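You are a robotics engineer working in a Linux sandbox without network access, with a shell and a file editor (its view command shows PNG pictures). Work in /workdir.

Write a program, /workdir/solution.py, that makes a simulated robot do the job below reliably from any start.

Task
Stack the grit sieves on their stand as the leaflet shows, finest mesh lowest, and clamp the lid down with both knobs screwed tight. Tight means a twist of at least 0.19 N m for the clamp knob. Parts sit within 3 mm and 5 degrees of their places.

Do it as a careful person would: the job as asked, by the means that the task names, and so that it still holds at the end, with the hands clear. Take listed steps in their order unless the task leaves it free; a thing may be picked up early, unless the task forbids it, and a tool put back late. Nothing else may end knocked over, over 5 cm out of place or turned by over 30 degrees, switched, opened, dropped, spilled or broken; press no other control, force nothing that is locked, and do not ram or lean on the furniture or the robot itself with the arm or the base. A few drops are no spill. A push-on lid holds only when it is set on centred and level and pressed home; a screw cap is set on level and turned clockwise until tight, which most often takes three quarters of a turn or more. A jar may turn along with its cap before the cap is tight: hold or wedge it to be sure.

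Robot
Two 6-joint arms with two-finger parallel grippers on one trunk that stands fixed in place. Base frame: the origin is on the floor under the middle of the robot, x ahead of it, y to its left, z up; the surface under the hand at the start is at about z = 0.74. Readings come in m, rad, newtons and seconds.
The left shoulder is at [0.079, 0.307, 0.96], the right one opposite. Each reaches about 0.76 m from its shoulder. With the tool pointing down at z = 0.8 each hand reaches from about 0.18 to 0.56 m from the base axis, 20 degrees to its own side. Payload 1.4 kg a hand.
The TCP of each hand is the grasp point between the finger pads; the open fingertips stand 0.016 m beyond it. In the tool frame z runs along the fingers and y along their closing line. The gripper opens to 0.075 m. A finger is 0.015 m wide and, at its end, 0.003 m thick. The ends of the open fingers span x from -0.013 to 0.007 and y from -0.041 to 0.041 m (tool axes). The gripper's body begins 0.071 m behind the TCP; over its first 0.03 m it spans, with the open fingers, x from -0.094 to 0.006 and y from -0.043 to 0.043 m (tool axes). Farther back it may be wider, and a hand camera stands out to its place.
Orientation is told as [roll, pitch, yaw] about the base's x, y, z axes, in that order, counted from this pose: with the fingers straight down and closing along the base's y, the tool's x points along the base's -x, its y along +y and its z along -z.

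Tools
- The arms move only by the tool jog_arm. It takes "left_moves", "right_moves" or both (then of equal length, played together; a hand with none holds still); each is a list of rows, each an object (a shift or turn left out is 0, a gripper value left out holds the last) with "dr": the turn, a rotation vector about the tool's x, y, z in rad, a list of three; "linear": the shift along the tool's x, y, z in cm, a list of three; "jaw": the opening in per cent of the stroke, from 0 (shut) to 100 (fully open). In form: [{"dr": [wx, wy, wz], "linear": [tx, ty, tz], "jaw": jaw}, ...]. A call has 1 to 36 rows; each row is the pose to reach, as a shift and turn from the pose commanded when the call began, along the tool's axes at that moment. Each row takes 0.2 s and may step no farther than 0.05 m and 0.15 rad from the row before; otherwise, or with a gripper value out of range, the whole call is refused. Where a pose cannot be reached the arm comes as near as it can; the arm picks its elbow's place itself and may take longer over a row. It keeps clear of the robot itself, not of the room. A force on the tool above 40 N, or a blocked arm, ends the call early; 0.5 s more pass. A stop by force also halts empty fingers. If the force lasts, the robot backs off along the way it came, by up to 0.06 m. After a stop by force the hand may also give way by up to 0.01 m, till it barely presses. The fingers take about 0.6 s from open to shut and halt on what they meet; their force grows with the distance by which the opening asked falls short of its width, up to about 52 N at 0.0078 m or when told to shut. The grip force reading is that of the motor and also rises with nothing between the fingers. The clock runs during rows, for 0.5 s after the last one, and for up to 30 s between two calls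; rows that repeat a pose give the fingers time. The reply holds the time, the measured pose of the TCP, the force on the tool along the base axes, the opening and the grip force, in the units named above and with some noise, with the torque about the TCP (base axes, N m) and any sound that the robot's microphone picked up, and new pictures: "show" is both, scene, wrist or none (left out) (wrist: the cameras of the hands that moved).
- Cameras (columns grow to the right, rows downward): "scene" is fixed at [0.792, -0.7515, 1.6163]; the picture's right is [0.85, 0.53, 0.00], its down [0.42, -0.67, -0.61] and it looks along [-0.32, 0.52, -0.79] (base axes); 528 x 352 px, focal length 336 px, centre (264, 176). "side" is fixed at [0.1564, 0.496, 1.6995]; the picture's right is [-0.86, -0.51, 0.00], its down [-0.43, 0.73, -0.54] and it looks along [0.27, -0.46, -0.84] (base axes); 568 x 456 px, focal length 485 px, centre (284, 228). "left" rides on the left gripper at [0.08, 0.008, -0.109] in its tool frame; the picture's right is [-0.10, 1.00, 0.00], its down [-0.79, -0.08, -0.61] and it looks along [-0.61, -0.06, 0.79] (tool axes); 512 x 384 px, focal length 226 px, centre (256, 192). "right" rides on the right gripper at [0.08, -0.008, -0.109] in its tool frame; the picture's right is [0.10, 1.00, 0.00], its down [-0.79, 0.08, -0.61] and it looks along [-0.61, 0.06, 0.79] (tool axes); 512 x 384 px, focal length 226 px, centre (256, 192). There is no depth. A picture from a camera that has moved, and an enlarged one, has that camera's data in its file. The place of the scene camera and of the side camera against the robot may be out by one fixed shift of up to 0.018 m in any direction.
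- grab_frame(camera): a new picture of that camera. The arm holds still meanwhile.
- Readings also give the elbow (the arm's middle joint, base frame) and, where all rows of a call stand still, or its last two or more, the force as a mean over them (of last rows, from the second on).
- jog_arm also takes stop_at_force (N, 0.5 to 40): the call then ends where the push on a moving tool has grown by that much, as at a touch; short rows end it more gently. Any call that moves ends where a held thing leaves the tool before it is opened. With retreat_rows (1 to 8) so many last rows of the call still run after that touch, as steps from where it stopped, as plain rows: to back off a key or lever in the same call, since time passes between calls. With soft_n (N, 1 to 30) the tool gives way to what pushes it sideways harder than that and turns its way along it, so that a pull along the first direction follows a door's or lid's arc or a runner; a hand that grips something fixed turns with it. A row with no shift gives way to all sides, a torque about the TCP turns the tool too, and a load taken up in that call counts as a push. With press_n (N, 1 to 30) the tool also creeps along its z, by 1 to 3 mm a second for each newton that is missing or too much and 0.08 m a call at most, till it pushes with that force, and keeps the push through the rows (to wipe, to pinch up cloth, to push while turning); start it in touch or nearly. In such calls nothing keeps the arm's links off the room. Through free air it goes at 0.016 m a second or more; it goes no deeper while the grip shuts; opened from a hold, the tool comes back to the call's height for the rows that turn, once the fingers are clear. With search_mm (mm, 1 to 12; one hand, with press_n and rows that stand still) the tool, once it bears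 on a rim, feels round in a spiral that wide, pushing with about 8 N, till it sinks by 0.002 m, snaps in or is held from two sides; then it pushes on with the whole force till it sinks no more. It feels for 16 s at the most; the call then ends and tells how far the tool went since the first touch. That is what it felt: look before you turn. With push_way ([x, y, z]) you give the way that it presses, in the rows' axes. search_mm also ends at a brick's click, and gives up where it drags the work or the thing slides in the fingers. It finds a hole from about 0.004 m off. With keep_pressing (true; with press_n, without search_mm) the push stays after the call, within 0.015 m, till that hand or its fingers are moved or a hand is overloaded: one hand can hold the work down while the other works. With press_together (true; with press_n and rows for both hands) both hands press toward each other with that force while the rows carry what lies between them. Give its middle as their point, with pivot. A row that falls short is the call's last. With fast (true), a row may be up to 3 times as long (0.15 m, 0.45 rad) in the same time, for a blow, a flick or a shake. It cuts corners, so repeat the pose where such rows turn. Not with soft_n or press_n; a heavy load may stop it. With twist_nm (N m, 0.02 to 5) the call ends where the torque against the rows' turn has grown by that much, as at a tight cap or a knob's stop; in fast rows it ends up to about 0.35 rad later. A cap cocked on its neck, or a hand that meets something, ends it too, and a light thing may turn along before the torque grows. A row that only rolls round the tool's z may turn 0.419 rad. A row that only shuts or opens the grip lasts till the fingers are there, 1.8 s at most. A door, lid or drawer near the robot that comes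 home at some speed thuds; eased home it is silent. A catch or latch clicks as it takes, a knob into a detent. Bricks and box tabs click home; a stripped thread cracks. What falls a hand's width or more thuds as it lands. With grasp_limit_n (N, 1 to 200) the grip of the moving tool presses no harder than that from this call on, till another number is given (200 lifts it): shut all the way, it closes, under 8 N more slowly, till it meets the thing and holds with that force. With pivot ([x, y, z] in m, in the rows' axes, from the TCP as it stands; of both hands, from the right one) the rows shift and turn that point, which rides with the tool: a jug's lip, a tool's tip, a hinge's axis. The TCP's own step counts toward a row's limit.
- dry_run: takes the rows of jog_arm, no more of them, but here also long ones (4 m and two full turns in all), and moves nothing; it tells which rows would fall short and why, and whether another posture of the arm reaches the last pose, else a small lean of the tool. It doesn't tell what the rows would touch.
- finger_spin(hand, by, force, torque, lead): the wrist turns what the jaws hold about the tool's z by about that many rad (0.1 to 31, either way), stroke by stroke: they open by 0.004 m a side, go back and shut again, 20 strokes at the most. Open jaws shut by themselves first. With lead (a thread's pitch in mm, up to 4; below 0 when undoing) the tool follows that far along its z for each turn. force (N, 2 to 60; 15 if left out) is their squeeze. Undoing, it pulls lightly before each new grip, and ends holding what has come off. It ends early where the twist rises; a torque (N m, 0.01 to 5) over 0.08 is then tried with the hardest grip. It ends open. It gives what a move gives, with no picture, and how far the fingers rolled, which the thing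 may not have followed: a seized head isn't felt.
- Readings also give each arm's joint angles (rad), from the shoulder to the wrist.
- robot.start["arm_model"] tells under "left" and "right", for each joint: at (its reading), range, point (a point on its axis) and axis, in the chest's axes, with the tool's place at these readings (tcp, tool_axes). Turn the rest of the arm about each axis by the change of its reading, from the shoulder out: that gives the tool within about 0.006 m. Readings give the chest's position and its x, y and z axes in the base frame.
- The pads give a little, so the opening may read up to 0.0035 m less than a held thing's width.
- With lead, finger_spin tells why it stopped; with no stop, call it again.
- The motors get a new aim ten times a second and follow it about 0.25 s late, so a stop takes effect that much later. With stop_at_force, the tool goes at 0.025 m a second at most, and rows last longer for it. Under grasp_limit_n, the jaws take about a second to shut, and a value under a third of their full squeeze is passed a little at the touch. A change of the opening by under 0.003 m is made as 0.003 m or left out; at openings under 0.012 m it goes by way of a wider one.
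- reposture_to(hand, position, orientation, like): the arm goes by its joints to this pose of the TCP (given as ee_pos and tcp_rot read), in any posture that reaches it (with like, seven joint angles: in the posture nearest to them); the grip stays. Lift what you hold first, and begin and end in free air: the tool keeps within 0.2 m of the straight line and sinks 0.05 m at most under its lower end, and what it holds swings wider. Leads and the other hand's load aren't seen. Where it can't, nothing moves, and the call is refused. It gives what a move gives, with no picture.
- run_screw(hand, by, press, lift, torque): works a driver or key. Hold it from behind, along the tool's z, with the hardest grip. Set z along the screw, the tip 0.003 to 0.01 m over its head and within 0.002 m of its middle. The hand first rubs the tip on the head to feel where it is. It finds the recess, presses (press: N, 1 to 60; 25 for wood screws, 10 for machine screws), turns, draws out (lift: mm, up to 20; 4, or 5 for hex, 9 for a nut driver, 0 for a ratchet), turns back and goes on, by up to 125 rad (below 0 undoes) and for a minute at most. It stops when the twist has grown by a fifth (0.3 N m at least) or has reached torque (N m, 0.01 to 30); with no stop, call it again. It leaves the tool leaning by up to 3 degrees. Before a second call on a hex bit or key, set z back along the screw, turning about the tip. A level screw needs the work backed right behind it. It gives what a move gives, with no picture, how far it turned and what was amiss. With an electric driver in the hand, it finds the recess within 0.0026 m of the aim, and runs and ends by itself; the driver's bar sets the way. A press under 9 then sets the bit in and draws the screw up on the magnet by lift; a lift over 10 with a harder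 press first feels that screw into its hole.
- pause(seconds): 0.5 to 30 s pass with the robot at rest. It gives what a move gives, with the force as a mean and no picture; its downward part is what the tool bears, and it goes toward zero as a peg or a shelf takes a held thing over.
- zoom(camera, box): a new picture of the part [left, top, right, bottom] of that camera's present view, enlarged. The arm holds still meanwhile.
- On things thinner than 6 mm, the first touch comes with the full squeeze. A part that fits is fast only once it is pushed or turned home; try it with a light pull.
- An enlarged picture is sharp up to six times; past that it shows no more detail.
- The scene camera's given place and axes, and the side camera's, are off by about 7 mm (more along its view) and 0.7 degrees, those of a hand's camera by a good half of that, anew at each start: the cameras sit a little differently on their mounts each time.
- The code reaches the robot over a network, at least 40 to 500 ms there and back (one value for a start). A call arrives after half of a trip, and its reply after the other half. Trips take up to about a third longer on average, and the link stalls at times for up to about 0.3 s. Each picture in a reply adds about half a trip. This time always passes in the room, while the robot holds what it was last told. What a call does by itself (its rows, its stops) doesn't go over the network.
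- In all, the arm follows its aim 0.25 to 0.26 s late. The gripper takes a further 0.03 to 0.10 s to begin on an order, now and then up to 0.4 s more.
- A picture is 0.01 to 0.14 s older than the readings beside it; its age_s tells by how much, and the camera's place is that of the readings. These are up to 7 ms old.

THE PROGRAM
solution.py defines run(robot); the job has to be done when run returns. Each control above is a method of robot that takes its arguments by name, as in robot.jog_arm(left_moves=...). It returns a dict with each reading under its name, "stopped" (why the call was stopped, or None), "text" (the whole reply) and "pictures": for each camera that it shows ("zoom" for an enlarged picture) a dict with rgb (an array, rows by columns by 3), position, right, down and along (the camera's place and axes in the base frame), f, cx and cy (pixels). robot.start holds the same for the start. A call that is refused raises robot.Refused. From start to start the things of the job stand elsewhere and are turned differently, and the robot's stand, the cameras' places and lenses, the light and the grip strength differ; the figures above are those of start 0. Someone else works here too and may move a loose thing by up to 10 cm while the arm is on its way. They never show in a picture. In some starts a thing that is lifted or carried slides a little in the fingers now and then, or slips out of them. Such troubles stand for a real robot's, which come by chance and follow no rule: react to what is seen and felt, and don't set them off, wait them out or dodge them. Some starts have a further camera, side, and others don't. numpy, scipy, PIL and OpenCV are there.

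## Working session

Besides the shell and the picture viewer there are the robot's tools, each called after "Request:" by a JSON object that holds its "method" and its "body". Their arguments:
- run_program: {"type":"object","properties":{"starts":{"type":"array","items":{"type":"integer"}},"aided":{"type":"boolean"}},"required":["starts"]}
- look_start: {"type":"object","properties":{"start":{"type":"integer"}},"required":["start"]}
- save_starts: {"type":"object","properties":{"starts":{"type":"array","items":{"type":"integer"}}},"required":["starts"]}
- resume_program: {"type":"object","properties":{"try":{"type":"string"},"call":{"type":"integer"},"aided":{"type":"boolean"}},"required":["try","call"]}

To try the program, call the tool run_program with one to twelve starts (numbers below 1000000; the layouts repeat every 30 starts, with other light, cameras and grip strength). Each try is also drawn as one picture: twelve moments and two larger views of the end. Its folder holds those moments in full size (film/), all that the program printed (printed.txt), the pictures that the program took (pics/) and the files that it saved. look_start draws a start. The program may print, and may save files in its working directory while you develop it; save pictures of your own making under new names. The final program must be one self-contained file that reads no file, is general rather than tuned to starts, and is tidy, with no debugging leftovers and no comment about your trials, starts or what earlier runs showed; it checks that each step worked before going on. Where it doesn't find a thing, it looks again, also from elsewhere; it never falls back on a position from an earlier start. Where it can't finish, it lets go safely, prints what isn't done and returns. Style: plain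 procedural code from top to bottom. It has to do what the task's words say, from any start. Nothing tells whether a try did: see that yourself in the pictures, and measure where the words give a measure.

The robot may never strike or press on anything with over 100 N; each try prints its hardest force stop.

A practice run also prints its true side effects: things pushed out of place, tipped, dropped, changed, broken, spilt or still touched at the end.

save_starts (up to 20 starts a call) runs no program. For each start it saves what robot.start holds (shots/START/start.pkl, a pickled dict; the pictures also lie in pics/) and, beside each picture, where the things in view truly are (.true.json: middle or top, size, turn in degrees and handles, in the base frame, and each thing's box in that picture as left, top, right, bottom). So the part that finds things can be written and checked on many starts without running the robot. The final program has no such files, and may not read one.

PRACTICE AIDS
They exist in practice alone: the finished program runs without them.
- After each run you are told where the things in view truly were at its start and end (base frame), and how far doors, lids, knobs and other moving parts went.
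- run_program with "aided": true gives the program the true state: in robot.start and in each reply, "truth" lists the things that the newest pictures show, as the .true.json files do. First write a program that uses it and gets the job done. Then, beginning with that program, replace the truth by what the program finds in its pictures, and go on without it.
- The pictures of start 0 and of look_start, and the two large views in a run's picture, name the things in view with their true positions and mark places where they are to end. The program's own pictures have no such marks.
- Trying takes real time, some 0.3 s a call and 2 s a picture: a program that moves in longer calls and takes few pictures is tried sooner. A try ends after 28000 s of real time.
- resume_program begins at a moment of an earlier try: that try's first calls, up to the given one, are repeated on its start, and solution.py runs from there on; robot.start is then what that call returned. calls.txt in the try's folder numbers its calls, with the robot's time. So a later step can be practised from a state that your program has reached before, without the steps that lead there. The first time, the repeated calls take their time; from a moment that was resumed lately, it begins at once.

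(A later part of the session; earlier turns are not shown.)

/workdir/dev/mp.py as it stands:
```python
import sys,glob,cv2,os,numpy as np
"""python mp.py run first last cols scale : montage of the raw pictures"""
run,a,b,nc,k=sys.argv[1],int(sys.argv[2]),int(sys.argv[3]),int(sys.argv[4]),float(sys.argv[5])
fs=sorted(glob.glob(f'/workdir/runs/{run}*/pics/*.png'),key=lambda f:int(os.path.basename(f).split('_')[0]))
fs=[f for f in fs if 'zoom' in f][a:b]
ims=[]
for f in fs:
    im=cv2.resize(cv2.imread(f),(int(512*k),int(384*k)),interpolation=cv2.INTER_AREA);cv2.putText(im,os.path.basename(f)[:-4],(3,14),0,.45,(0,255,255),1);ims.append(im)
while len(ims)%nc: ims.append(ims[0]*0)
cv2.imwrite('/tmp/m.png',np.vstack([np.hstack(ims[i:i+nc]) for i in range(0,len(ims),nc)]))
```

View /tmp/m.png

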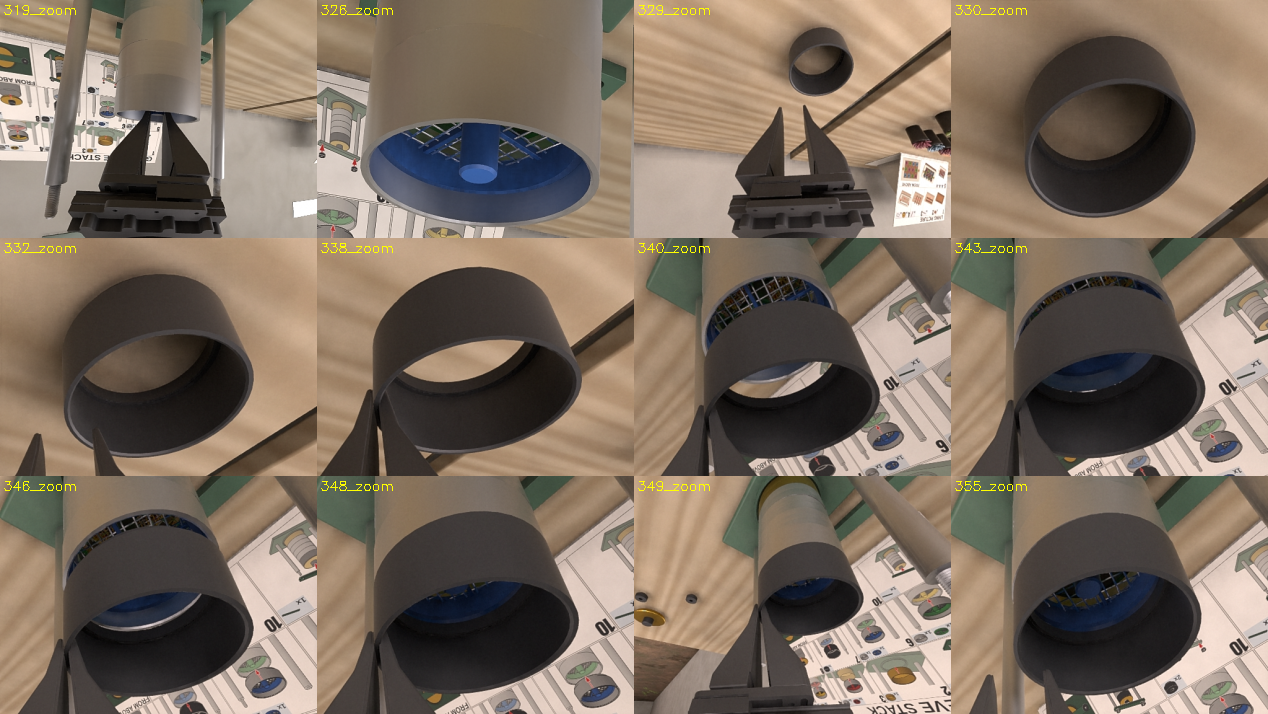

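Request:
{"method": "run_program", "body": {"starts": [324,325,326,327,328,329,7082,51737,90248,333461,604397,871229], "aided": false}}

```text
start 324: the program ran to its end; ended at 1362 s after 691 calls; force stops 0; side effects: none; picture: runs/042_start324/film.png
truly, at the start (base frame, m): sieve stand middle [0.457, 0.158, 0.863], turned -90.0 degrees; catch pan middle [0.296, 0.306, 0.757], turned -114.0 degrees; sieve frame middle [0.543, 0.324, 0.758], turned 0.0 degrees; red mesh insert middle [0.546, -0.006, 0.752], turned 0.0 degrees; sieve frame middle [0.532, 0.432, 0.758], turned 81.0 degrees; yellow mesh insert middle [0.396, -0.049, 0.752], turned -35.0 degrees; sieve frame middle [0.575, 0.539, 0.758], turned -4.0 degrees; green mesh insert middle [0.258, -0.082, 0.752], turned -18.0 degrees; sieve frame middle [0.397, 0.442, 0.758], turned -106.0 degrees; blue mesh insert middle [0.543, -0.18, 0.752], turned 168.0 degrees; filling collar middle [0.386, 0.571, 0.762], turned 30.0 degrees; sieve lid middle [0.35, -0.231, 0.755], turned 161.0 degrees; clamp bar middle [0.286, 0.138, 0.746], turned 46.0 degrees; clamp knob middle [0.251, -0.368, 0.747], turned 168.0 degrees; clamp knob middle [0.328, -0.39, 0.747], turned 27.0 degrees
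truly, at the end (base frame, m): sieve stand middle [0.457, 0.158, 0.863], turned -90.0 degrees; catch pan middle [0.458, 0.159, 0.773], turned 150.0 degrees; sieve frame middle [0.457, 0.159, 0.8], turned -147.0 degrees; red mesh insert middle [0.457, 0.158, 0.802], turned -15.0 degrees; sieve frame middle [0.457, 0.159, 0.828], turned -4.0 degrees; yellow mesh insert middle [0.457, 0.159, 0.83], turned -5.0 degrees; sieve frame middle [0.457, 0.159, 0.884], turned -80.0 degrees; green mesh insert middle [0.457, 0.157, 0.858], turned 28.0 degrees; sieve frame middle [0.457, 0.158, 0.856], turned 169.0 degrees; blue mesh insert middle [0.458, 0.159, 0.886], turned -159.0 degrees; filling collar middle [0.457, 0.16, 0.916], turned -65.0 degrees; sieve lid middle [0.456, 0.159, 0.945], turned -155.0 degrees; clamp bar middle [0.456, 0.158, 0.967], turned -90.0 degrees; clamp knob middle [0.457, 0.08, 0.98], turned -75.0 degrees; clamp knob middle [0.457, 0.236, 0.98], turned 101.0 degrees
A knob bears a twist of 0.36 N m.
A knob bears a twist of 0.33 N m.
The sieves are stacked and clamped.

start 325: the program ran to its end; ended at 1453 s after 893 calls; force stops 0; side effects: none; picture: runs/042_start325/film.png
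truly, at the start (base frame, m): sieve stand middle [0.414, 0.203, 0.863], turned -92.0 degrees; catch pan middle [0.2, 0.356, 0.757], turned -53.0 degrees; sieve frame middle [0.433, 0.37, 0.758], turned -80.0 degrees; red mesh insert middle [0.228, 0.003, 0.752], turned 115.0 degrees; sieve frame middle [0.404, 0.519, 0.758], turned -78.0 degrees; yellow mesh insert middle [0.259, -0.12, 0.752], turned -94.0 degrees; sieve frame middle [0.448, 0.707, 0.758], turned -141.0 degrees; green mesh insert middle [0.384, 0.032, 0.752], turned -146.0 degrees; sieve frame middle [0.273, 0.512, 0.758], turned 119.0 degrees; blue mesh insert middle [0.415, -0.103, 0.752], turned -84.0 degrees; filling collar middle [0.245, 0.673, 0.762], turned -139.0 degrees; sieve lid middle [0.306, -0.24, 0.755], turned -136.0 degrees; clamp bar middle [0.306, 0.235, 0.746], turned -87.0 degrees; clamp knob middle [0.586, -0.036, 0.747], turned -137.0 degrees; clamp knob middle [0.336, -0.054, 0.747], turned -44.0 degrees; leaflet middle [0.667, 0.299, 0.873], turned -74.0 degrees
truly, at the end (base frame, m): sieve stand middle [0.414, 0.203, 0.863], turned -93.0 degrees; catch pan middle [0.415, 0.203, 0.773], turned 155.0 degrees; sieve frame middle [0.415, 0.203, 0.8], turned 145.0 degrees; red mesh insert middle [0.415, 0.203, 0.802], turned 175.0 degrees; sieve frame middle [0.415, 0.203, 0.828], turned 179.0 degrees; yellow mesh insert middle [0.415, 0.203, 0.83], turned -49.0 degrees; sieve frame middle [0.415, 0.204, 0.884], turned 96.0 degrees; green mesh insert middle [0.415, 0.202, 0.858], turned -124.0 degrees; sieve frame middle [0.416, 0.203, 0.856], turned 9.0 degrees; blue mesh insert middle [0.415, 0.204, 0.886], turned -53.0 degrees; filling collar middle [0.415, 0.204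, 0.916], turned 104.0 degrees; sieve lid middle [0.415, 0.203, 0.945], turned -94.0 degrees; clamp bar middle [0.414, 0.203, 0.967], turned 87.0 degrees; clamp knob middle [0.411, 0.125, 0.98], turned -148.0 degrees; clamp knob middle [0.418, 0.281, 0.98], turned -13.0 degrees
A knob bears a twist of 0.38 N m.
A knob bears a twist of 0.36 N m.
The sieves are stacked and clamped.

start 326: the program ran to its end; ended at 1336 s after 676 calls; force stops 0; side effects: none; picture: runs/042_start326/film.png
truly, at the start (base frame, m): sieve stand middle [0.452, -0.272, 0.863], turned -177.0 degrees; catch pan middle [0.299, -0.076, 0.757], turned -89.0 degrees; sieve frame middle [0.438, -0.09, 0.758], turned -57.0 degrees; red mesh insert middle [0.285, -0.487, 0.752], turned 139.0 degrees; sieve frame middle [0.455, 0.089, 0.758], turned -149.0 degrees; yellow mesh insert middle [0.277, -0.633, 0.752], turned 28.0 degrees; sieve frame middle [0.521, 0.228, 0.758], turned -153.0 degrees; green mesh insert middle [0.545, -0.531, 0.752], turned 180.0 degrees; sieve frame middle [0.31, 0.055, 0.758], turned 87.0 degrees; blue mesh insert middle [0.364, -0.779, 0.752], turned 62.0 degrees; filling collar middle [0.369, 0.275, 0.762], turned 120.0 degrees; sieve lid middle [0.422, -0.63, 0.755], turned -8.0 degrees; clamp bar middle [0.273, -0.232, 0.746], turned -82.0 degrees; clamp knob middle [0.487, -0.437, 0.747], turned -159.0 degrees; clamp knob middle [0.397, -0.452, 0.747], turned 29.0 degrees; small blue echeveria middle [0.336, 0.621, 0.77], turned -90.0 degrees
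truly, at the end (base frame, m): sieve stand middle [0.452, -0.272, 0.863], turned -177.0 degrees; catch pan middle [0.452, -0.272, 0.773], turned -95.0 degrees; sieve frame middle [0.451, -0.272, 0.8], turned -56.0 degrees; red mesh insert middle [0.452, -0.271, 0.802], turned 117.0 degrees; sieve frame middle [0.452, -0.272, 0.856], turned 178.0 degrees; yellow mesh insert middle [0.452, -0.272, 0.83], turned -170.0 degrees; sieve frame middle [0.452, -0.272, 0.884], turned 122.0 degrees; green mesh insert middle [0.452, -0.272, 0.858], turned -73.0 degrees; sieve frame middle [0.452, -0.272, 0.828], turned 47.0 degrees; blue mesh insert middle [0.451, -0.272, 0.886], turned -153.0 degrees; filling collar middle [0.452, -0.272, 0.916], turned 92.0 degrees; sieve lid middle [0.452, -0.272, 0.945], turned 36.0 degrees; clamp bar middle [0.452, -0.272, 0.967], turned 3.0 degrees; clamp knob middle [0.53, -0.268, 0.98], turned -159.0 degrees; clamp knob middle [0.374, -0.277, 0.98], turned 39.0 degrees; small blue echeveria middle [0.336, 0.621, 0.77], turned -90.0 degrees
The lid slipped out of the fingers.
A knob bears a twist of 0.37 N m.
A knob bears a twist of 0.34 N m.
The sieves are stacked and clamped.

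start 327: the program ran to its end; ended at 1530 s after 758 calls; force stops 0; side effects: none; picture: runs/042_start327/film.png
truly, at the start (base frame, m): sieve stand middle [0.499, 0.008, 0.863], turned -113.0 degrees; catch pan middle [0.376, 0.227, 0.757], turned -97.0 degrees; sieve frame middle [0.549, 0.221, 0.758], turned 96.0 degrees; red mesh insert middle [0.255, 0.062, 0.752], turned -97.0 degrees; sieve frame middle [0.591, 0.352, 0.758], turned -108.0 degrees; yellow mesh insert middle [0.407, -0.232, 0.752], turned 18.0 degrees; sieve frame middle [0.48, 0.538, 0.758], turned -81.0 degrees; green mesh insert middle [0.309, -0.11, 0.752], turned 46.0 degrees; sieve frame middle [0.442, 0.348, 0.758], turned -79.0 degrees; blue mesh insert middle [0.525, -0.29, 0.752], turned 52.0 degrees; filling collar middle [0.269, 0.427, 0.762], turned 83.0 degrees; sieve lid middle [0.386, -0.427, 0.755], turned -180.0 degrees; clamp bar middle [0.26, 0.234, 0.746], turned -92.0 degrees; clamp knob middle [0.566, -0.191, 0.747], turned 13.0 degrees; clamp knob middle [0.419, -0.349, 0.747], turned 48.0 degrees
truly, at the end (base frame, m): sieve stand middle [0.499, 0.008, 0.863], turned -113.0 degrees; catch pan middle [0.499, 0.008, 0.773], turned -137.0 degrees; sieve frame middle [0.499, 0.009, 0.8], turned 28.0 degrees; red mesh insert middle [0.5, 0.009, 0.802], turned -67.0 degrees; sieve frame middle [0.499, 0.009, 0.856], turned 162.0 degrees; yellow mesh insert middle [0.499, 0.009, 0.83], turned -3.0 degrees; sieve frame middle [0.498, 0.009, 0.884], turned -179.0 degrees; green mesh insert middle [0.499, 0.009, 0.858], turned 66.0 degrees; sieve frame middle [0.499, 0.009, 0.828], turned -171.0 degrees; blue mesh insert middle [0.497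, 0.008, 0.886], turned 58.0 degrees; filling collar middle [0.498, 0.008, 0.916], turned -30.0 degrees; sieve lid middle [0.5, 0.009, 0.945], turned -120.0 degrees; clamp bar middle [0.499, 0.009, 0.967], turned -113.0 degrees; clamp knob middle [0.529, 0.08, 0.98], turned 49.0 degrees; clamp knob middle [0.469, -0.063, 0.98], turned 55.0 degrees
The green insert slipped out of the fingers.
A knob bears a twist of 0.41 N m.
A knob bears a twist of 0.31 N m.
The sieves are stacked and clamped.

start 328: the program ran to its end; ended at 1497 s after 742 calls; force stops 0; side effects: none; picture: runs/042_start328/film.png
truly, at the start (base frame, m): sieve stand middle [0.516, -0.098, 0.863], turned -89.0 degrees; catch pan middle [0.42, 0.075, 0.757], turned -97.0 degrees; sieve frame middle [0.577, 0.068, 0.758], turned 4.0 degrees; red mesh insert middle [0.451, -0.286, 0.752], turned -68.0 degrees; sieve frame middle [0.618, 0.199, 0.758], turned -67.0 degrees; yellow mesh insert middle [0.342, -0.425, 0.752], turned -150.0 degrees; sieve frame middle [0.457, 0.378, 0.758], turned -161.0 degrees; green mesh insert middle [0.464, -0.565, 0.752], turned 108.0 degrees; sieve frame middle [0.301, 0.125, 0.758], turned -100.0 degrees; blue mesh insert middle [0.627, -0.356, 0.752], turned 29.0 degrees; filling collar middle [0.472, 0.241, 0.762], turned -1.0 degrees; sieve lid middle [0.638, -0.583, 0.755], turned 82.0 degrees; clamp bar middle [0.327, -0.104, 0.746], turned 58.0 degrees; clamp knob middle [0.324, -0.243, 0.747], turned 41.0 degrees; clamp knob middle [0.314, -0.323, 0.747], turned 3.0 degrees; small blue echeveria middle [0.386, 0.771, 0.77], turned -90.0 degrees
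truly, at the end (base frame, m): sieve stand middle [0.516, -0.098, 0.863], turned -89.0 degrees; catch pan middle [0.516, -0.098, 0.773], turned -114.0 degrees; sieve frame middle [0.516, -0.098, 0.8], turned 9.0 degrees; red mesh insert middle [0.517, -0.099, 0.802], turned -60.0 degrees; sieve frame middle [0.517, -0.098, 0.856], turned -114.0 degrees; yellow mesh insert middle [0.518, -0.099, 0.83], turned -95.0 degrees; sieve frame middle [0.516, -0.098, 0.884], turned 145.0 degrees; green mesh insert middle [0.517, -0.098, 0.858], turned 155.0 degrees; sieve frame middle [0.517, -0.099, 0.828], turned -98.0 degrees; blue mesh insert middle [0.515, -0.098, 0.886], turned 53.0 degrees; filling collar middle [0.516, -0.097, 0.916], turned -29.0 degrees; sieve lid middle [0.516, -0.098, 0.945], turned 135.0 degrees; clamp bar middle [0.517, -0.098, 0.967], turned -89.0 degrees; clamp knob middle [0.517, -0.176, 0.98], turned 1.0 degrees; clamp knob middle [0.514, -0.02, 0.98], turned 49.0 degrees; small blue echeveria middle [0.386, 0.771, 0.77], turned -90.0 degrees
A knob bears a twist of 0.40 N m.
A knob bears a twist of 0.37 N m.
The sieves are stacked and clamped.

start 329: the program ran to its end; ended at 1644 s after 718 calls; force stops 0; side effects: none; picture: runs/042_start329/film.png
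truly, at the start (base frame, m): sieve stand middle [0.486, 0.129, 0.863], turned -87.0 degrees; catch pan middle [0.381, 0.31, 0.757], turned -86.0 degrees; sieve frame middle [0.491, 0.553, 0.758], turned -120.0 degrees; red mesh insert middle [0.533, -0.127, 0.752], turned -163.0 degrees; sieve frame middle [0.538, 0.335, 0.758], turned -83.0 degrees; yellow mesh insert middle [0.34, -0.288, 0.752], turned 91.0 degrees; sieve frame middle [0.265, 0.38, 0.758], turned 14.0 degrees; green mesh insert middle [0.367, -0.079, 0.752], turned -69.0 degrees; sieve frame middle [0.258, 0.148, 0.758], turned 79.0 degrees; blue mesh insert middle [0.25, -0.011, 0.752], turned -68.0 degrees; filling collar middle [0.373, 0.523, 0.762], turned -176.0 degrees; sieve lid middle [0.531, -0.361, 0.755], turned -125.0 degrees; clamp bar middle [0.36, 0.089, 0.746], turned -80.0 degrees; clamp knob middle [0.628, -0.245, 0.747], turned 168.0 degrees; clamp knob middle [0.351, -0.398, 0.747], turned -73.0 degrees
truly, at the end (base frame, m): sieve stand middle [0.486, 0.129, 0.863], turned -87.0 degrees; catch pan middle [0.486, 0.129, 0.773], turned -150.0 degrees; sieve frame middle [0.485, 0.128, 0.884], turned 148.0 degrees; red mesh insert middle [0.486, 0.13, 0.802], turned -170.0 degrees; sieve frame middle [0.486, 0.13, 0.8], turned -146.0 degrees; yellow mesh insert middle [0.487, 0.13, 0.83], turned 80.0 degrees; sieve frame middle [0.485, 0.129, 0.856], turned -103.0 degrees; green mesh insert middle [0.484, 0.129, 0.858], turned -15.0 degrees; sieve frame middle [0.486, 0.13, 0.828], turned 39.0 degrees; blue mesh insert middle [0.484, 0.128, 0.886], turned -5.0 degrees; filling collar middle [0.485, 0.127, 0.916], turned 100.0 degrees; sieve lid middle [0.485, 0.128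, 0.945], turned -80.0 degrees; clamp bar middle [0.487, 0.129, 0.967], turned -87.0 degrees; clamp knob middle [0.49, 0.051, 0.98], turned -171.0 degrees; clamp knob middle [0.482, 0.207, 0.98], turned 1.0 degrees
The frame slipped out of the fingers.
A knob bears a twist of 0.36 N m.
A knob bears a twist of 0.41 N m.
The sieves are stacked and clamped.

start 7082: the program ran to its end; ended at 1552 s after 794 calls; force stops 0; side effects: none; picture: runs/042_start7082/film.png
truly, at the start (base frame, m): sieve stand middle [0.496, -0.2, 0.863], turned -90.0 degrees; catch pan middle [0.334, -0.02, 0.757], turned -22.0 degrees; sieve frame middle [0.344, -0.192, 0.758], turned 44.0 degrees; red mesh insert middle [0.546, -0.416, 0.752], turned -68.0 degrees; sieve frame middle [0.497, 0.058, 0.758], turned -150.0 degrees; yellow mesh insert middle [0.411, -0.541, 0.752], turned -8.0 degrees; sieve frame middle [0.702, 0.251, 0.758], turned 146.0 degrees; green mesh insert middle [0.419, -0.418, 0.752], turned 102.0 degrees; sieve frame middle [0.358, 0.099, 0.758], turned 5.0 degrees; blue mesh insert middle [0.618, -0.535, 0.752], turned 121.0 degrees; filling collar middle [0.429, 0.215, 0.762], turned 14.0 degrees; sieve lid middle [0.554, -0.69, 0.755], turned 116.0 degrees; clamp bar middle [0.651, -0.216, 0.746], turned 100.0 degrees; clamp knob middle [0.3, -0.413, 0.747], turned 75.0 degrees; clamp knob middle [0.524, -0.542, 0.747], turned 38.0 degrees
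truly, at the end (base frame, m): sieve stand middle [0.496, -0.2, 0.863], turned -90.0 degrees; catch pan middle [0.495, -0.2, 0.773], turned -31.0 degrees; sieve frame middle [0.495, -0.201, 0.8], turned 57.0 degrees; red mesh insert middle [0.496, -0.2, 0.802], turned -53.0 degrees; sieve frame middle [0.495, -0.2, 0.828], turned -123.0 degrees; yellow mesh insert middle [0.496, -0.199, 0.83], turned 30.0 degrees; sieve frame middle [0.495, -0.2, 0.884], turned 96.0 degrees; green mesh insert middle [0.494, -0.199, 0.858], turned 128.0 degrees; sieve frame middle [0.495, -0.2, 0.856], turned 20.0 degrees; blue mesh insert middle [0.495, -0.201, 0.886], turned 163.0 degrees; filling collar middle [0.495, -0.2, 0.916], turned -29.0 degrees; sieve lid middle [0.496, -0.201, 0.945], turned 169.0 degrees; clamp bar middle [0.496, -0.201, 0.967], turned -90.0 degrees; clamp knob middle [0.496, -0.278, 0.98], turned 95.0 degrees; clamp knob middle [0.496, -0.122, 0.98], turned 66.0 degrees; small blue echeveria middle [0.386, 0.671, 0.77], turned -90.0 degrees
The frame slipped out of the fingers.
A knob bears a twist of 0.37 N m.
A knob bears a twist of 0.37 N m.
The sieves are stacked and clamped.

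start 51737: the program ran to its end; ended at 1277 s after 691 calls; force stops 0; side effects: none; picture: runs/042_start51737/film.png
truly, at the start (base frame, m): sieve stand middle [0.487, 0.142, 0.863], turned -102.0 degrees; catch pan middle [0.259, 0.265, 0.757], turned -90.0 degrees; sieve frame middle [0.396, 0.327, 0.758], turned 166.0 degrees; red mesh insert middle [0.307, -0.288, 0.752], turned 154.0 degrees; sieve frame middle [0.526, 0.463, 0.758], turned -89.0 degrees; yellow mesh insert middle [0.262, -0.093, 0.752], turned -88.0 degrees; sieve frame middle [0.581, 0.617, 0.758], turned 95.0 degrees; green mesh insert middle [0.523, -0.11, 0.752], turned 1.0 degrees; sieve frame middle [0.275, 0.401, 0.758], turned 3.0 degrees; blue mesh insert middle [0.407, -0.079, 0.752], turned 85.0 degrees; filling collar middle [0.3, 0.586, 0.762], turned -74.0 degrees; sieve lid middle [0.606, -0.261, 0.755], turned -76.0 degrees; clamp bar middle [0.293, 0.107, 0.746], turned -79.0 degrees; clamp knob middle [0.454, -0.282, 0.747], turned 123.0 degrees; clamp knob middle [0.327, -0.166, 0.747], turned 175.0 degrees
truly, at the end (base frame, m): sieve stand middle [0.486, 0.142, 0.863], turned -103.0 degrees; catch pan middle [0.486, 0.143, 0.773], turned -127.0 degrees; sieve frame middle [0.486, 0.144, 0.8], turned 121.0 degrees; red mesh insert middle [0.486, 0.143, 0.802], turned -169.0 degrees; sieve frame middle [0.486, 0.143, 0.828], turned 175.0 degrees; yellow mesh insert middle [0.486, 0.144, 0.83], turned -44.0 degrees; sieve frame middle [0.485, 0.142, 0.884], turned 26.0 degrees; green mesh insert middle [0.486, 0.143, 0.858], turned 27.0 degrees; sieve frame middle [0.485, 0.142, 0.856], turned -114.0 degrees; blue mesh insert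 middle [0.484, 0.142, 0.886], turned 109.0 degrees; filling collar middle [0.485, 0.141, 0.916], turned -175.0 degrees; sieve lid middle [0.485, 0.141, 0.945], turned -31.0 degrees; clamp bar middle [0.485, 0.143, 0.967], turned -103.0 degrees; clamp knob middle [0.469, 0.066, 0.98], turned 144.0 degrees; clamp knob middle [0.503, 0.218, 0.98], turned -164.0 degrees
A knob bears a twist of 0.42 N m.
A knob bears a twist of 0.38 N m.
The sieves are stacked and clamped.

start 90248: the program ran to its end; ended at 1504 s after 811 calls; force stops 0; side effects: none; picture: runs/042_start90248/film.png
truly, at the start (base frame, m): sieve stand middle [0.486, 0.125, 0.863], turned -115.0 degrees; catch pan middle [0.379, 0.33, 0.757], turned -82.0 degrees; sieve frame middle [0.529, 0.31, 0.758], turned 79.0 degrees; red mesh insert middle [0.267, -0.054, 0.752], turned 34.0 degrees; sieve frame middle [0.437, 0.452, 0.758], turned -82.0 degrees; yellow mesh insert middle [0.3, -0.235, 0.752], turned -87.0 degrees; sieve frame middle [0.317, 0.516, 0.758], turned -177.0 degrees; green mesh insert middle [0.402, -0.071, 0.752], turned 152.0 degrees; sieve frame middle [0.236, 0.385, 0.758], turned -62.0 degrees; blue mesh insert middle [0.303, -0.357, 0.752], turned -71.0 degrees; filling collar middle [0.404, 0.647, 0.762], turned -94.0 degrees; sieve lid middle [0.53, -0.12, 0.755], turned -162.0 degrees; clamp bar middle [0.296, 0.14, 0.746], turned -86.0 degrees; clamp knob middle [0.578, -0.259, 0.747], turned -52.0 degrees; clamp knob middle [0.421, -0.268, 0.747], turned -166.0 degrees
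truly, at the end (base frame, m): sieve stand middle [0.486, 0.125, 0.863], turned -115.0 degrees; catch pan middle [0.486, 0.125, 0.773], turned -115.0 degrees; sieve frame middle [0.486, 0.125, 0.8], turned 87.0 degrees; red mesh insert middle [0.486, 0.125, 0.802], turned 71.0 degrees; sieve frame middle [0.486, 0.125, 0.828], turned -87.0 degrees; yellow mesh insert middle [0.485, 0.125, 0.83], turned -41.0 degrees; sieve frame middle [0.487, 0.125, 0.884], turned -169.0 degrees; green mesh insert middle [0.486, 0.125, 0.858], turned 172.0 degrees; sieve frame middle [0.487, 0.124, 0.856], turned 147.0 degrees; blue mesh insert middle [0.487, 0.125, 0.886], turned -8.0 degrees; filling collar middle [0.486, 0.125, 0.916], turned -131.0 degrees; sieve lid middle [0.485, 0.125, 0.945], turned -148.0 degrees; clamp bar middle [0.485, 0.125, 0.967], turned -116.0 degrees; clamp knob middle [0.519, 0.196, 0.98], turned 2.0 degrees; clamp knob middle [0.452, 0.055, 0.98], turned -142.0 degrees
The pan slipped out of the fingers.
The pan slipped out of the fingers.
A knob bears a twist of 0.39 N m.
A knob bears a twist of 0.37 N m.
The sieves are stacked and clamped.

start 333461: the program ran to its end; ended at 200 s after 122 calls; force stops 0; side effects: none; picture: runs/042_start333461/film.png
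truly, at the start (base frame, m): sieve stand middle [0.488, 0.104, 0.863], turned -87.0 degrees; catch pan middle [0.301, -0.007, 0.757], turned 103.0 degrees; sieve frame middle [0.447, 0.289, 0.758], turned -115.0 degrees; red mesh insert middle [0.613, -0.091, 0.752], turned 58.0 degrees; sieve frame middle [0.58, 0.414, 0.758], turned 73.0 degrees; yellow mesh insert middle [0.621, 0.077, 0.752], turned -106.0 degrees; sieve frame middle [0.363, 0.421, 0.758], turned -86.0 degrees; green mesh insert middle [0.314, 0.17, 0.752], turned -172.0 degrees; sieve frame middle [0.322, 0.282, 0.758], turned 174.0 degrees; blue mesh insert middle [0.348, -0.394, 0.752], turned 155.0 degrees; filling collar middle [0.348, 0.544, 0.762], turned -136.0 degrees; sieve lid middle [0.594, -0.322, 0.755], turned 86.0 degrees; clamp bar middle [0.386, 0.1, 0.746], turned -90.0 degrees; clamp knob middle [0.524, -0.209, 0.747], turned -71.0 degrees; clamp knob middle [0.356, -0.141, 0.747], turned 124.0 degrees
truly, at the end (base frame, m): sieve stand middle [0.488, 0.104, 0.863], turned -87.0 degrees; catch pan middle [0.301, -0.007, 0.757], turned 103.0 degrees; sieve frame middle [0.447, 0.289, 0.758], turned -115.0 degrees; red mesh insert middle [0.613, -0.091, 0.752], turned 58.0 degrees; sieve frame middle [0.58, 0.414, 0.758], turned 73.0 degrees; yellow mesh insert middle [0.621, 0.077, 0.752], turned -106.0 degrees; sieve frame middle [0.363, 0.421, 0.758], turned -86.0 degrees; green mesh insert middle [0.314, 0.17, 0.752], turned -172.0 degrees; sieve frame middle [0.322, 0.282, 0.758], turned 174.0 degrees; blue mesh insert middle [0.348, -0.394, 0.752], turned 155.0 degrees; filling collar middle [0.348, 0.544, 0.762], turned -136.0 degrees; sieve lid middle [0.594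, -0.322, 0.755], turned 86.0 degrees; clamp bar middle [0.386, 0.1, 0.746], turned -90.0 degrees; clamp knob middle [0.524, -0.209, 0.747], turned -71.0 degrees; clamp knob middle [0.356, -0.141, 0.747], turned 124.0 degrees
Not done, could not find: frame. Left to do: seat the pan, seat the frame, seat the red insert, seat the frame, seat the yellow insert, seat the frame, seat the green insert, seat the frame, seat the blue insert, seat the collar, seat the lid, seat the bar, seat the knob, seat the knob, tighten the knobs.

start 604397: the program ran to its end; ended at 1318 s after 714 calls; force stops 0; side effects: none; picture: runs/042_start604397/film.png
truly, at the start (base frame, m): sieve stand middle [0.487, 0.143, 0.863], turned -102.0 degrees; catch pan middle [0.259, 0.266, 0.757], turned -90.0 degrees; sieve frame middle [0.395, 0.327, 0.758], turned 166.0 degrees; red mesh insert middle [0.307, -0.288, 0.752], turned 154.0 degrees; sieve frame middle [0.526, 0.463, 0.758], turned -89.0 degrees; yellow mesh insert middle [0.262, -0.092, 0.752], turned -88.0 degrees; sieve frame middle [0.581, 0.617, 0.758], turned 96.0 degrees; green mesh insert middle [0.523, -0.11, 0.752], turned 1.0 degrees; sieve frame middle [0.274, 0.401, 0.758], turned 3.0 degrees; blue mesh insert middle [0.408, -0.079, 0.752], turned 85.0 degrees; filling collar middle [0.3, 0.586, 0.762], turned -74.0 degrees; sieve lid middle [0.606, -0.26, 0.755], turned -76.0 degrees; clamp bar middle [0.293, 0.107, 0.746], turned -79.0 degrees; clamp knob middle [0.454, -0.282, 0.747], turned 123.0 degrees; clamp knob middle [0.327, -0.166, 0.747], turned 175.0 degrees; leaflet middle [0.713, 0.148, 0.873], turned -82.0 degrees
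truly, at the end (base frame, m): sieve stand middle [0.487, 0.143, 0.863], turned -102.0 degrees; catch pan middle [0.487, 0.143, 0.773], turned -127.0 degrees; sieve frame middle [0.487, 0.143, 0.8], turned 109.0 degrees; red mesh insert middle [0.487, 0.142, 0.802], turned -169.0 degrees; sieve frame middle [0.487, 0.143, 0.828], turned 178.0 degrees; yellow mesh insert middle [0.487, 0.142, 0.83], turned -43.0 degrees; sieve frame middle [0.488, 0.143, 0.884], turned 25.0 degrees; green mesh insert middle [0.487, 0.142, 0.858], turned 30.0 degrees; sieve frame middle [0.487, 0.143, 0.856], turned -114.0 degrees; blue mesh insert middle [0.489, 0.143, 0.886], turned 108.0 degrees; filling collar middle [0.488, 0.142, 0.916], turned -175.0 degrees; sieve lid middle [0.487, 0.142, 0.945], turned -31.0 degrees; clamp bar middle [0.486, 0.142, 0.967], turned -102.0 degrees; clamp knob middle [0.47, 0.066, 0.98], turned 145.0 degrees; clamp knob middle [0.503, 0.219, 0.98], turned -158.0 degrees
A knob bears a twist of 0.35 N m.
A knob bears a twist of 0.33 N m.
The sieves are stacked and clamped.

start 871229: the program ran to its end; ended at 1396 s after 667 calls; force stops 0; side effects: none; picture: runs/042_start871229/film.png
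truly, at the start (base frame, m): sieve stand middle [0.486, 0.129, 0.863], turned -87.0 degrees; catch pan middle [0.381, 0.31, 0.757], turned -86.0 degrees; sieve frame middle [0.491, 0.553, 0.758], turned -120.0 degrees; red mesh insert middle [0.533, -0.127, 0.752], turned -163.0 degrees; sieve frame middle [0.538, 0.335, 0.758], turned -83.0 degrees; yellow mesh insert middle [0.34, -0.288, 0.752], turned 91.0 degrees; sieve frame middle [0.265, 0.38, 0.758], turned 14.0 degrees; green mesh insert middle [0.367, -0.079, 0.752], turned -69.0 degrees; sieve frame middle [0.258, 0.148, 0.758], turned 79.0 degrees; blue mesh insert middle [0.25, -0.011, 0.752], turned -68.0 degrees; filling collar middle [0.373, 0.523, 0.762], turned -176.0 degrees; sieve lid middle [0.531, -0.361, 0.755], turned -125.0 degrees; clamp bar middle [0.36, 0.089, 0.746], turned -80.0 degrees; clamp knob middle [0.628, -0.245, 0.747], turned 168.0 degrees; clamp knob middle [0.351, -0.398, 0.747], turned -73.0 degrees
truly, at the end (base frame, m): sieve stand middle [0.486, 0.129, 0.863], turned -87.0 degrees; catch pan middle [0.487, 0.129, 0.773], turned -147.0 degrees; sieve frame middle [0.486, 0.129, 0.884], turned 144.0 degrees; red mesh insert middle [0.486, 0.13, 0.802], turned -170.0 degrees; sieve frame middle [0.486, 0.13, 0.8], turned -145.0 degrees; yellow mesh insert middle [0.486, 0.129, 0.83], turned 61.0 degrees; sieve frame middle [0.487, 0.13, 0.856], turned -103.0 degrees; green mesh insert middle [0.486, 0.13, 0.858], turned -16.0 degrees; sieve frame middle [0.486, 0.129, 0.828], turned -1.0 degrees; blue mesh insert middle [0.485, 0.129, 0.886], turned -7.0 degrees; filling collar middle [0.487, 0.129, 0.916], turned 105.0 degrees; sieve lid middle [0.486, 0.129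, 0.945], turned -80.0 degrees; clamp bar middle [0.486, 0.129, 0.967], turned -87.0 degrees; clamp knob middle [0.49, 0.051, 0.98], turned -179.0 degrees; clamp knob middle [0.482, 0.207, 0.98], turned -1.0 degrees
A knob bears a twist of 0.37 N m.
A knob bears a twist of 0.44 N m.
The sieves are stacked and clamped.
```

```bash
cd /workdir/dev; cat src/70_survey.py; ls; ls ../runs/042_start333461/pics | grep -c zoom.png
```

```text
# ---------------------------------------------------------------- surveying the table

ROUND_PARTS = ['pan', 'collar', 'lid', 'knob', 'knob'] + 4 * ['frame'] + [c + ' insert' for c in ('red', 'yellow', 'green', 'blue')]
LOOKOUTS = ((35, 0.36, 1.04, 18, 0), (15, 0.36, 1.04, 22, -45), (0, 0.45, 1.04, 32, 0), (-20, 0.36, 1.04, 22, 45),
            (-40, 0.36, 1.04, 20, 0), (-25, 0.2, 1.03, 6, 0), (20, 0.2, 1.03, 6, 0))
MORE_LOOKOUTS = ((55, 0.3, 1.04, 12, 0), (25, 0.44, 1.04, 30, 10), (0, 0.3, 1.04, 12, 0), (-25, 0.44, 1.04, 30, -10),
                 (-55, 0.28, 1.04, 12, 0), (-10, 0.3, 1.04, 8, -70), (0, 0.3, 1.04, 8, 70))
HALVES = (0, 0, 272, 204), (240, 0, 512, 204)
LEANS = [expm([tilt * np.cos(a), tilt * np.sin(a), 0]) for tilt, count in ((0, 1), (0.25, 6), (0.5, 10), (0.75, 12))
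         for a in np.arange(count) * 2 * np.pi / count]
YAWS = rot(2, np.radians(np.arange(0, 180, 6)))


def find_eye(job, arm):
    """Measure where the camera sits on the tool from the open fingers in its picture; returns whether that worked."""
    view = make_view(shoot(job, arm, (156, 125, 356, 275)).picture, arm.lens.T)
    fit = locate(view, OPEN_FINGERS, inv(arm.lens.T), 0.003, 0.008, 0.006)
    trace('eye', arm.hand, fit and fit.score, fit and 1000 * (inv(fit.T) - arm.lens.T)[:3, 3])  #dev
    if fit and fit.score > 0.55:
        arm.eye = inv(fit.T)
    return arm.eye is not arm.lens.T


def build_map(job, shots):
    """Find the things in the survey's pictures and calibrate the arms by them; returns the names that are missing."""
    job.sightings = []
    for shot in shots:
        for name, fit in shot.found:
            add_sighting(job, shot, name, fit)
    gather(job, ROUND_PARTS, 0.06)
    calibrate(job, (60, 30, 15, 8, 4))
    job.things = gather(job, ROUND_PARTS, 0.015)
    calibrate(job)
    for name in ('stand', 'bar', 'leaflet'):
        T = find_flat(map(view_of, shots), name)
        if T is not None:
            thing = new_spot(name, T)
            for shot in shots:
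                fit = locate(view_of(shot), SHAPES[name], inv(camera_of(shot)) @ T, 0.004, 0.004, 0.025)
                if fit and fit.share > 0.35 and fit.score > 0.3:
                    add_sighting(job, shot, name, fit, thing)
            job.things += [thing] if job.sightings and job.sightings[-1].spot is thing else []
    calibrate(job)
    missing = ROUND_PARTS + ['stand', 'bar', 'leaflet']
    for thing in job.things:
        if sum(s.score for s in job.sightings if s.spot is thing) > 0.5:
            missing.remove(thing.name)
    return missing


def survey(job):
    """Look over the table with both hands, again from other places if something is missing; returns what still is."""
    for arm in job.arms:
        go(job, arm, perch(arm, -np.degrees(arm.q[0]), 0.22, 1.03, 12), STROKE)
    shots = []
    for lookouts in (LOOKOUTS, MORE_LOOKOUTS):
        for arm in job.arms:
            for lookout in lookouts:
                if travel(job, arm, perch(arm, *lookout)) and (arm.eye is not arm.lens.T or find_eye(job, arm)):
                    for box in HALVES:
                        shots.append(shoot(job, arm, box))
                        shots[-1].found = find_round(view_of(shots[-1]), sorted(set(ROUND_PARTS)))
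        missing = build_map(job, shots)
        if not missing:
            break
    names = [thing.name for thing in job.things]
    missing = [name for name in missing if name != 'leaflet' and names.count(name) < max(ROUND_PARTS.count(name), 1)]
    if not missing:
        job.stand = job.things[names.index('stand')]
        job.area = cv2.convexHull(np.float32([thing.T[:2, 3] for thing in job.things if thing.name != 'leaflet']))
        job.sides = [block(0.6, y, TABLE + 0.14, 0, (0.4, 0.5)) for y in (job.area[..., 1].min() - 0.64, job.area[..., 1].max() + 0.64)]
    return missing


def scan(job, view):
    """Bring the map up to date with the loose parts that a wide view shows on the table."""
    camera = camera_of(view)
    unseen = [t for t in job.things if not t.seated and (t.lost or on_table(t.T))]
    names = sorted({thing.name for thing in unseen})
    found = find_round(view, [name for name in names if name != 'bar'])
    T = find_flat([view], 'bar') if 'bar' in names else None
    fit = T is not None and locate(view, SHAPES['bar'], inv(camera) @ T, 0.004, 0.004, 0.04)
    if fit and fit.score > 0.5 and fit.share > 0.6:
        found.append(('bar', fit))
    found = [(name, fit) for name, fit in found if np.linalg.norm(fit.T[:3, 3]) < view.f / 600]

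    def distance(thing, T):
        return np.linalg.norm((T - thing.T)[:2, 3])

    def is_still_at(thing, T, doubt):
        return not thing.lost and distance(thing, T) < doubt and (thing.name != 'bar' or abs(np.sin(yaw_of(inv(thing.T) @ T))) < 0.05)

    def may_be_at(thing, T, doubt):
        footprint = carry(upright(*T[:2, 3], TABLE + 0.004, yaw_of(T)), 0.8 * hull_points(thing.name))
        return ((thing.lost or distance(thing, T) < 0.12) and abs(T[2, 3] - TABLE) < 0.6 * doubt and tilt_of(T) < 0.1
                and all(other is thing or other.lost or distance(other, T) > min(2 * doubt, 0.04) for other in job.things)
                and gap(footprint, 0, blocks_around(job, thing)) > 0)

    for test in (is_still_at, may_be_at):
        for name, fit in found:
            T = camera @ fit.T
            owners = [t for t in unseen if t.name == name and test(t, T, 0.003 + 0.04 * np.linalg.norm(fit.T[:3, 3]))]
            if owners:
                thing = min(owners, key=lambda t: (not t.lost, distance(t, T)))
                unseen = [t for t in unseen if t is not thing]
                if test is may_be_at:
                    trace('MOVED', name, thing.T[:2, 3], T[:3, 3], 'score', fit.score)  #dev
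                    move_spot(job, thing, upright(*T[:2, 3], TABLE, yaw_of(T)))
                add_sighting(job, view, name, Record(**{**vars(fit), 'T': inv(camera) @ facing(thing, T, thing.T[:3, 0])}), thing)
    calibrate(job)


def find_fallen(job, view, thing, places):
    """The fits of a part that may lie on other things or lean on them: near one of the places, or where its like shows."""
    camera, shape, known = camera_of(view), shape_of(thing.name), covers_for(job, view, thing)
    twins = [t.T[:3, 3] for t in job.things if t.name == thing.name and not t.lost]

    def is_new(point):
        return point[2] > TABLE - 0.008 and all(np.hypot(*(point - twin)[:2]) > 0.035 or point[2] > twin[2] + 0.022 for twin in twins)

    places = places + [(camera @ fit.T)[:3, 3] for _, fit in find_round(view, [thing.name] if shape.round else [])]
    places = [near for near in places if is_new(near) and in_sight(view, carry(inv(camera), near[None]), [])[0]
              and np.linalg.norm(near - camera[:3, 3]) < view.f / 700]
    view = Record(**{**vars(view), 'field': view.field.copy()})
    for other, T in known:
        for u, v in pixels(view, seen_edges(view, other, T, known)[0]):
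            cv2.circle(view.field, (round(u), round(v)), 4, 0, -1)
    fits = [locate(view, shape, inv(camera) @ pose(R, near), 0.03, 0.02, 0.15)
            for near in places for R in (LEANS if shape.round else YAWS)]
    return [Record(score=fit.score - 0.15 * (thing.name in ('knob', 'bar')), T=camera @ fit.T) for fit in fits
            if fit and fit.share > 0.6 and looks_like(view, thing.name, fit) and is_new((camera @ fit.T)[:3, 3])]


def search(job, thing, arm, goal):
    """Look for a lost part: from where the arm is, then from the lookouts nearest to where it was last, or to its goal."""
    last = np.r_[thing.T[:2, 3], TABLE + 0.02]
    places, fallen = [last, goal[:3, 3]] if np.linalg.norm(goal[:2, 3] - last[:2]) < 0.06 else [last], []

    def remoteness(entry):
        camera = perch(*entry) @ entry[0].eye
        return np.linalg.norm(carry(inv(camera), last) - [0, -0.1, 0.33])

    lookouts = sorted([(other, *lookout) for other in job.arms for lookout in LOOKOUTS + MORE_LOOKOUTS], key=remoteness)
    for count, entry in enumerate([None] + lookouts):
        if entry and not travel(job, entry[0], perch(*entry), STROKE):
            continue
        for view in [view_of(shoot(job, entry[0], box)) for box in HALVES] if entry else [look(job, arm)]:
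            scan(job, view)
            if thing.lost:
                fallen += find_fallen(job, view, thing, places if count < 8 else [])
        best = max(fallen, key=lambda fit: fit.score, default=None)
        if thing.lost and best and best.score > max(0.55 - 0.04 * count, 0.38):
            trace('FALLEN', thing.name, best.score, best.T[:3, 3], np.degrees(tilt_of(best.T)))  #dev
            move_spot(job, thing, best.T)
        if not thing.lost:
            return True
    return False
a1.py
a2.py
a3.py
a4.py
b1.py
b10.py
b2.py
b3.py
b4.py
b5.py
b6.py
b7.py
b8.py
b9.py
base0.py
build.py
c1.py
c2.py
c3.py
c4.py
c5.py
c6.py
c7.py
c8.py
c9.py
d1.py
d2.py
d3.py
d4.py
devlog.py
dr1.py
dr2.py
dr3.py
dr4.py
dr5.py
e1.py
e2.py
e3.py
e4.py
e5.py
f1.py
f2.py
f3.py
final_v1.py
final_v2.py
final_v3.py
final_v4.py
g1.py
g2.py
g3.py
geo.py
h1.py
h2.py
h3.py
h4.py
h5.py
k1.py
k2.py
k3.py
k4.py
kin.py
l1.py
l2.py
l3.py
lab
lib.py
lint.py
logs.py
mask.py
mont.py
mp.py
ms.py
mv.py
mz.py
p1.py
p2.py
p3.py
p4.py
p5.py
p6.py
p7.py
plan.py
s1.py
s10.py
s11.py
s12.py
s13.py
s14.py
s15.py
s16.py
s2.py
s3.py
s4.py
s5.py
s6.py
s7.py
s8.py
s9.py
shapes.py
src
src_bak1
src_bak10
src_bak11
src_bak2
src_bak3
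src_bak4
src_bak5
src_bak6
src_bak7
src_bak8
src_bak9
st.py
sub.py
t1.py
t2.py
t3.py
t4.py
t5.py
t6.py
t7.py
t8.py
track.py
truth.py
x1.py
x2.py
x3.py
x4.py
x5.py
x6.py
x7.py
x8.py
x9.py
89
```

View /workdir/runs/042_start333461/film.png

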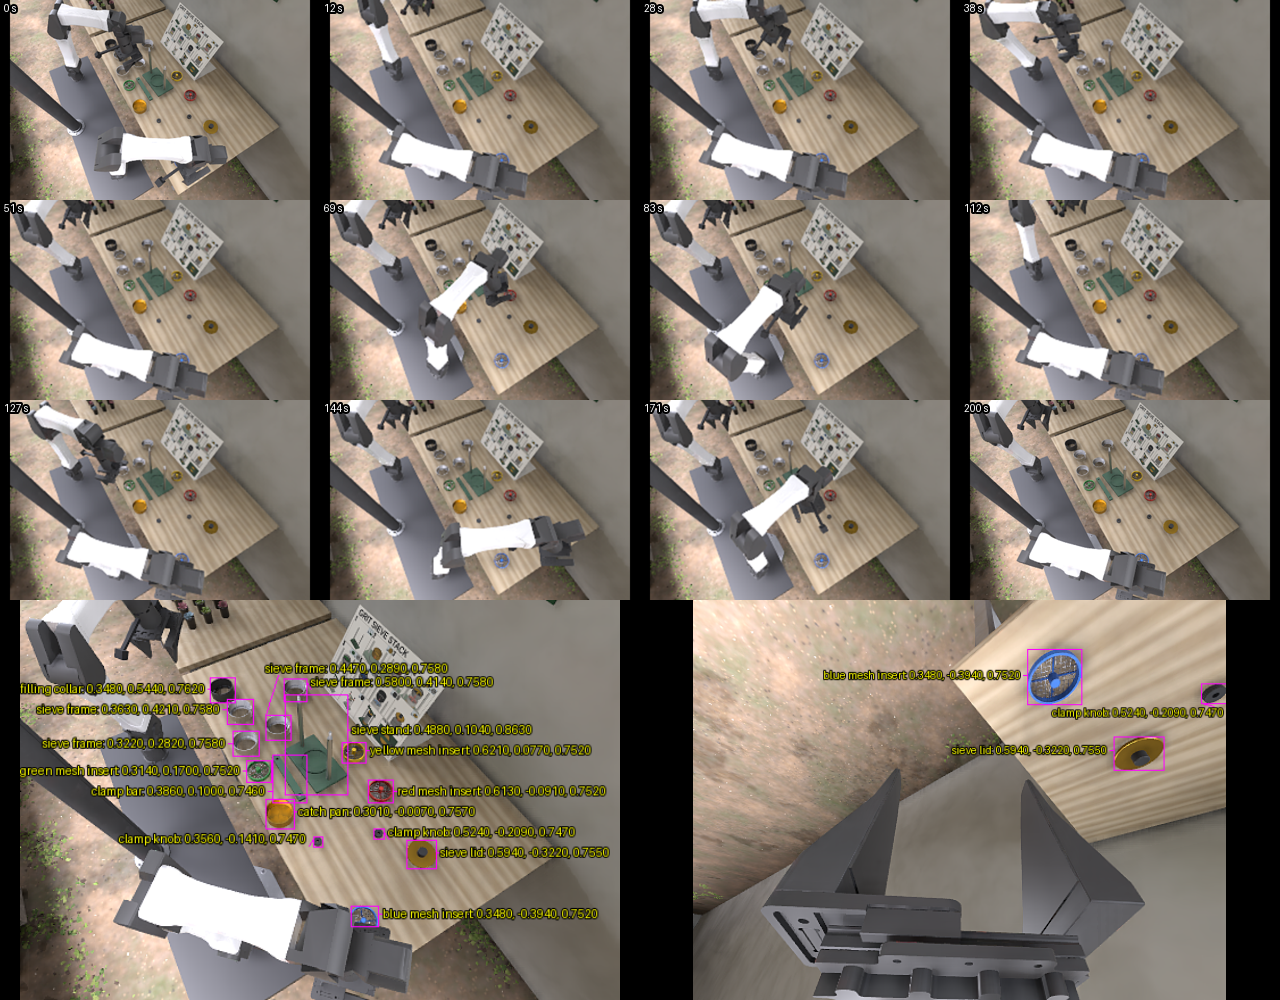

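```bash
cd /workdir/dev && python mp.py 042_start333461 0 30 6 0.42; cat ../runs/042_start333461/calls.txt | awk '{printf "%s:%s ", $1, substr($4,1,1)}'; echo; ls ../runs/042_start333461/pics | grep json | tr '\n' ' '; cat ../runs/042_start333461/pics/010_zoom.json
```

```text
1:j 2:j 3:j 4:j 5:z 6:z 7:z 8:j 9:z 10:z 11:z 12:j 13:z 14:z 15:j 16:z 17:z 18:z 19:z 20:j 21:z 22:z 23:z 24:z 25:j 26:z 27:z 28:z 29:z 30:j 31:z 32:z 33:z 34:z 35:j 36:j 37:z 38:z 39:z 40:z 41:j 42:z 43:z 44:j 45:z 46:z 47:z 48:j 49:z 50:z 51:z 52:z 53:j 54:z 55:z 56:z 57:z 58:z 59:j 60:z 61:z 62:z 63:j 64:z 65:z 66:z 67:z 68:j 69:j 70:z 71:z 72:z 73:z 74:j 75:z 76:z 77:j 78:z 79:z 80:z 81:z 82:z 83:j 84:z 85:z 86:j 87:z 88:z 89:z 90:z 91:j 92:j 93:z 94:z 95:z 96:z 97:z 98:j 99:z 100:z 101:j 102:z 103:z 104:j 105:z 106:z 107:z 108:z 109:z 110:j 111:z 112:z 113:z 114:z 115:j 116:z 117:z 118:j 119:z 120:z 121:z 122:j 
```

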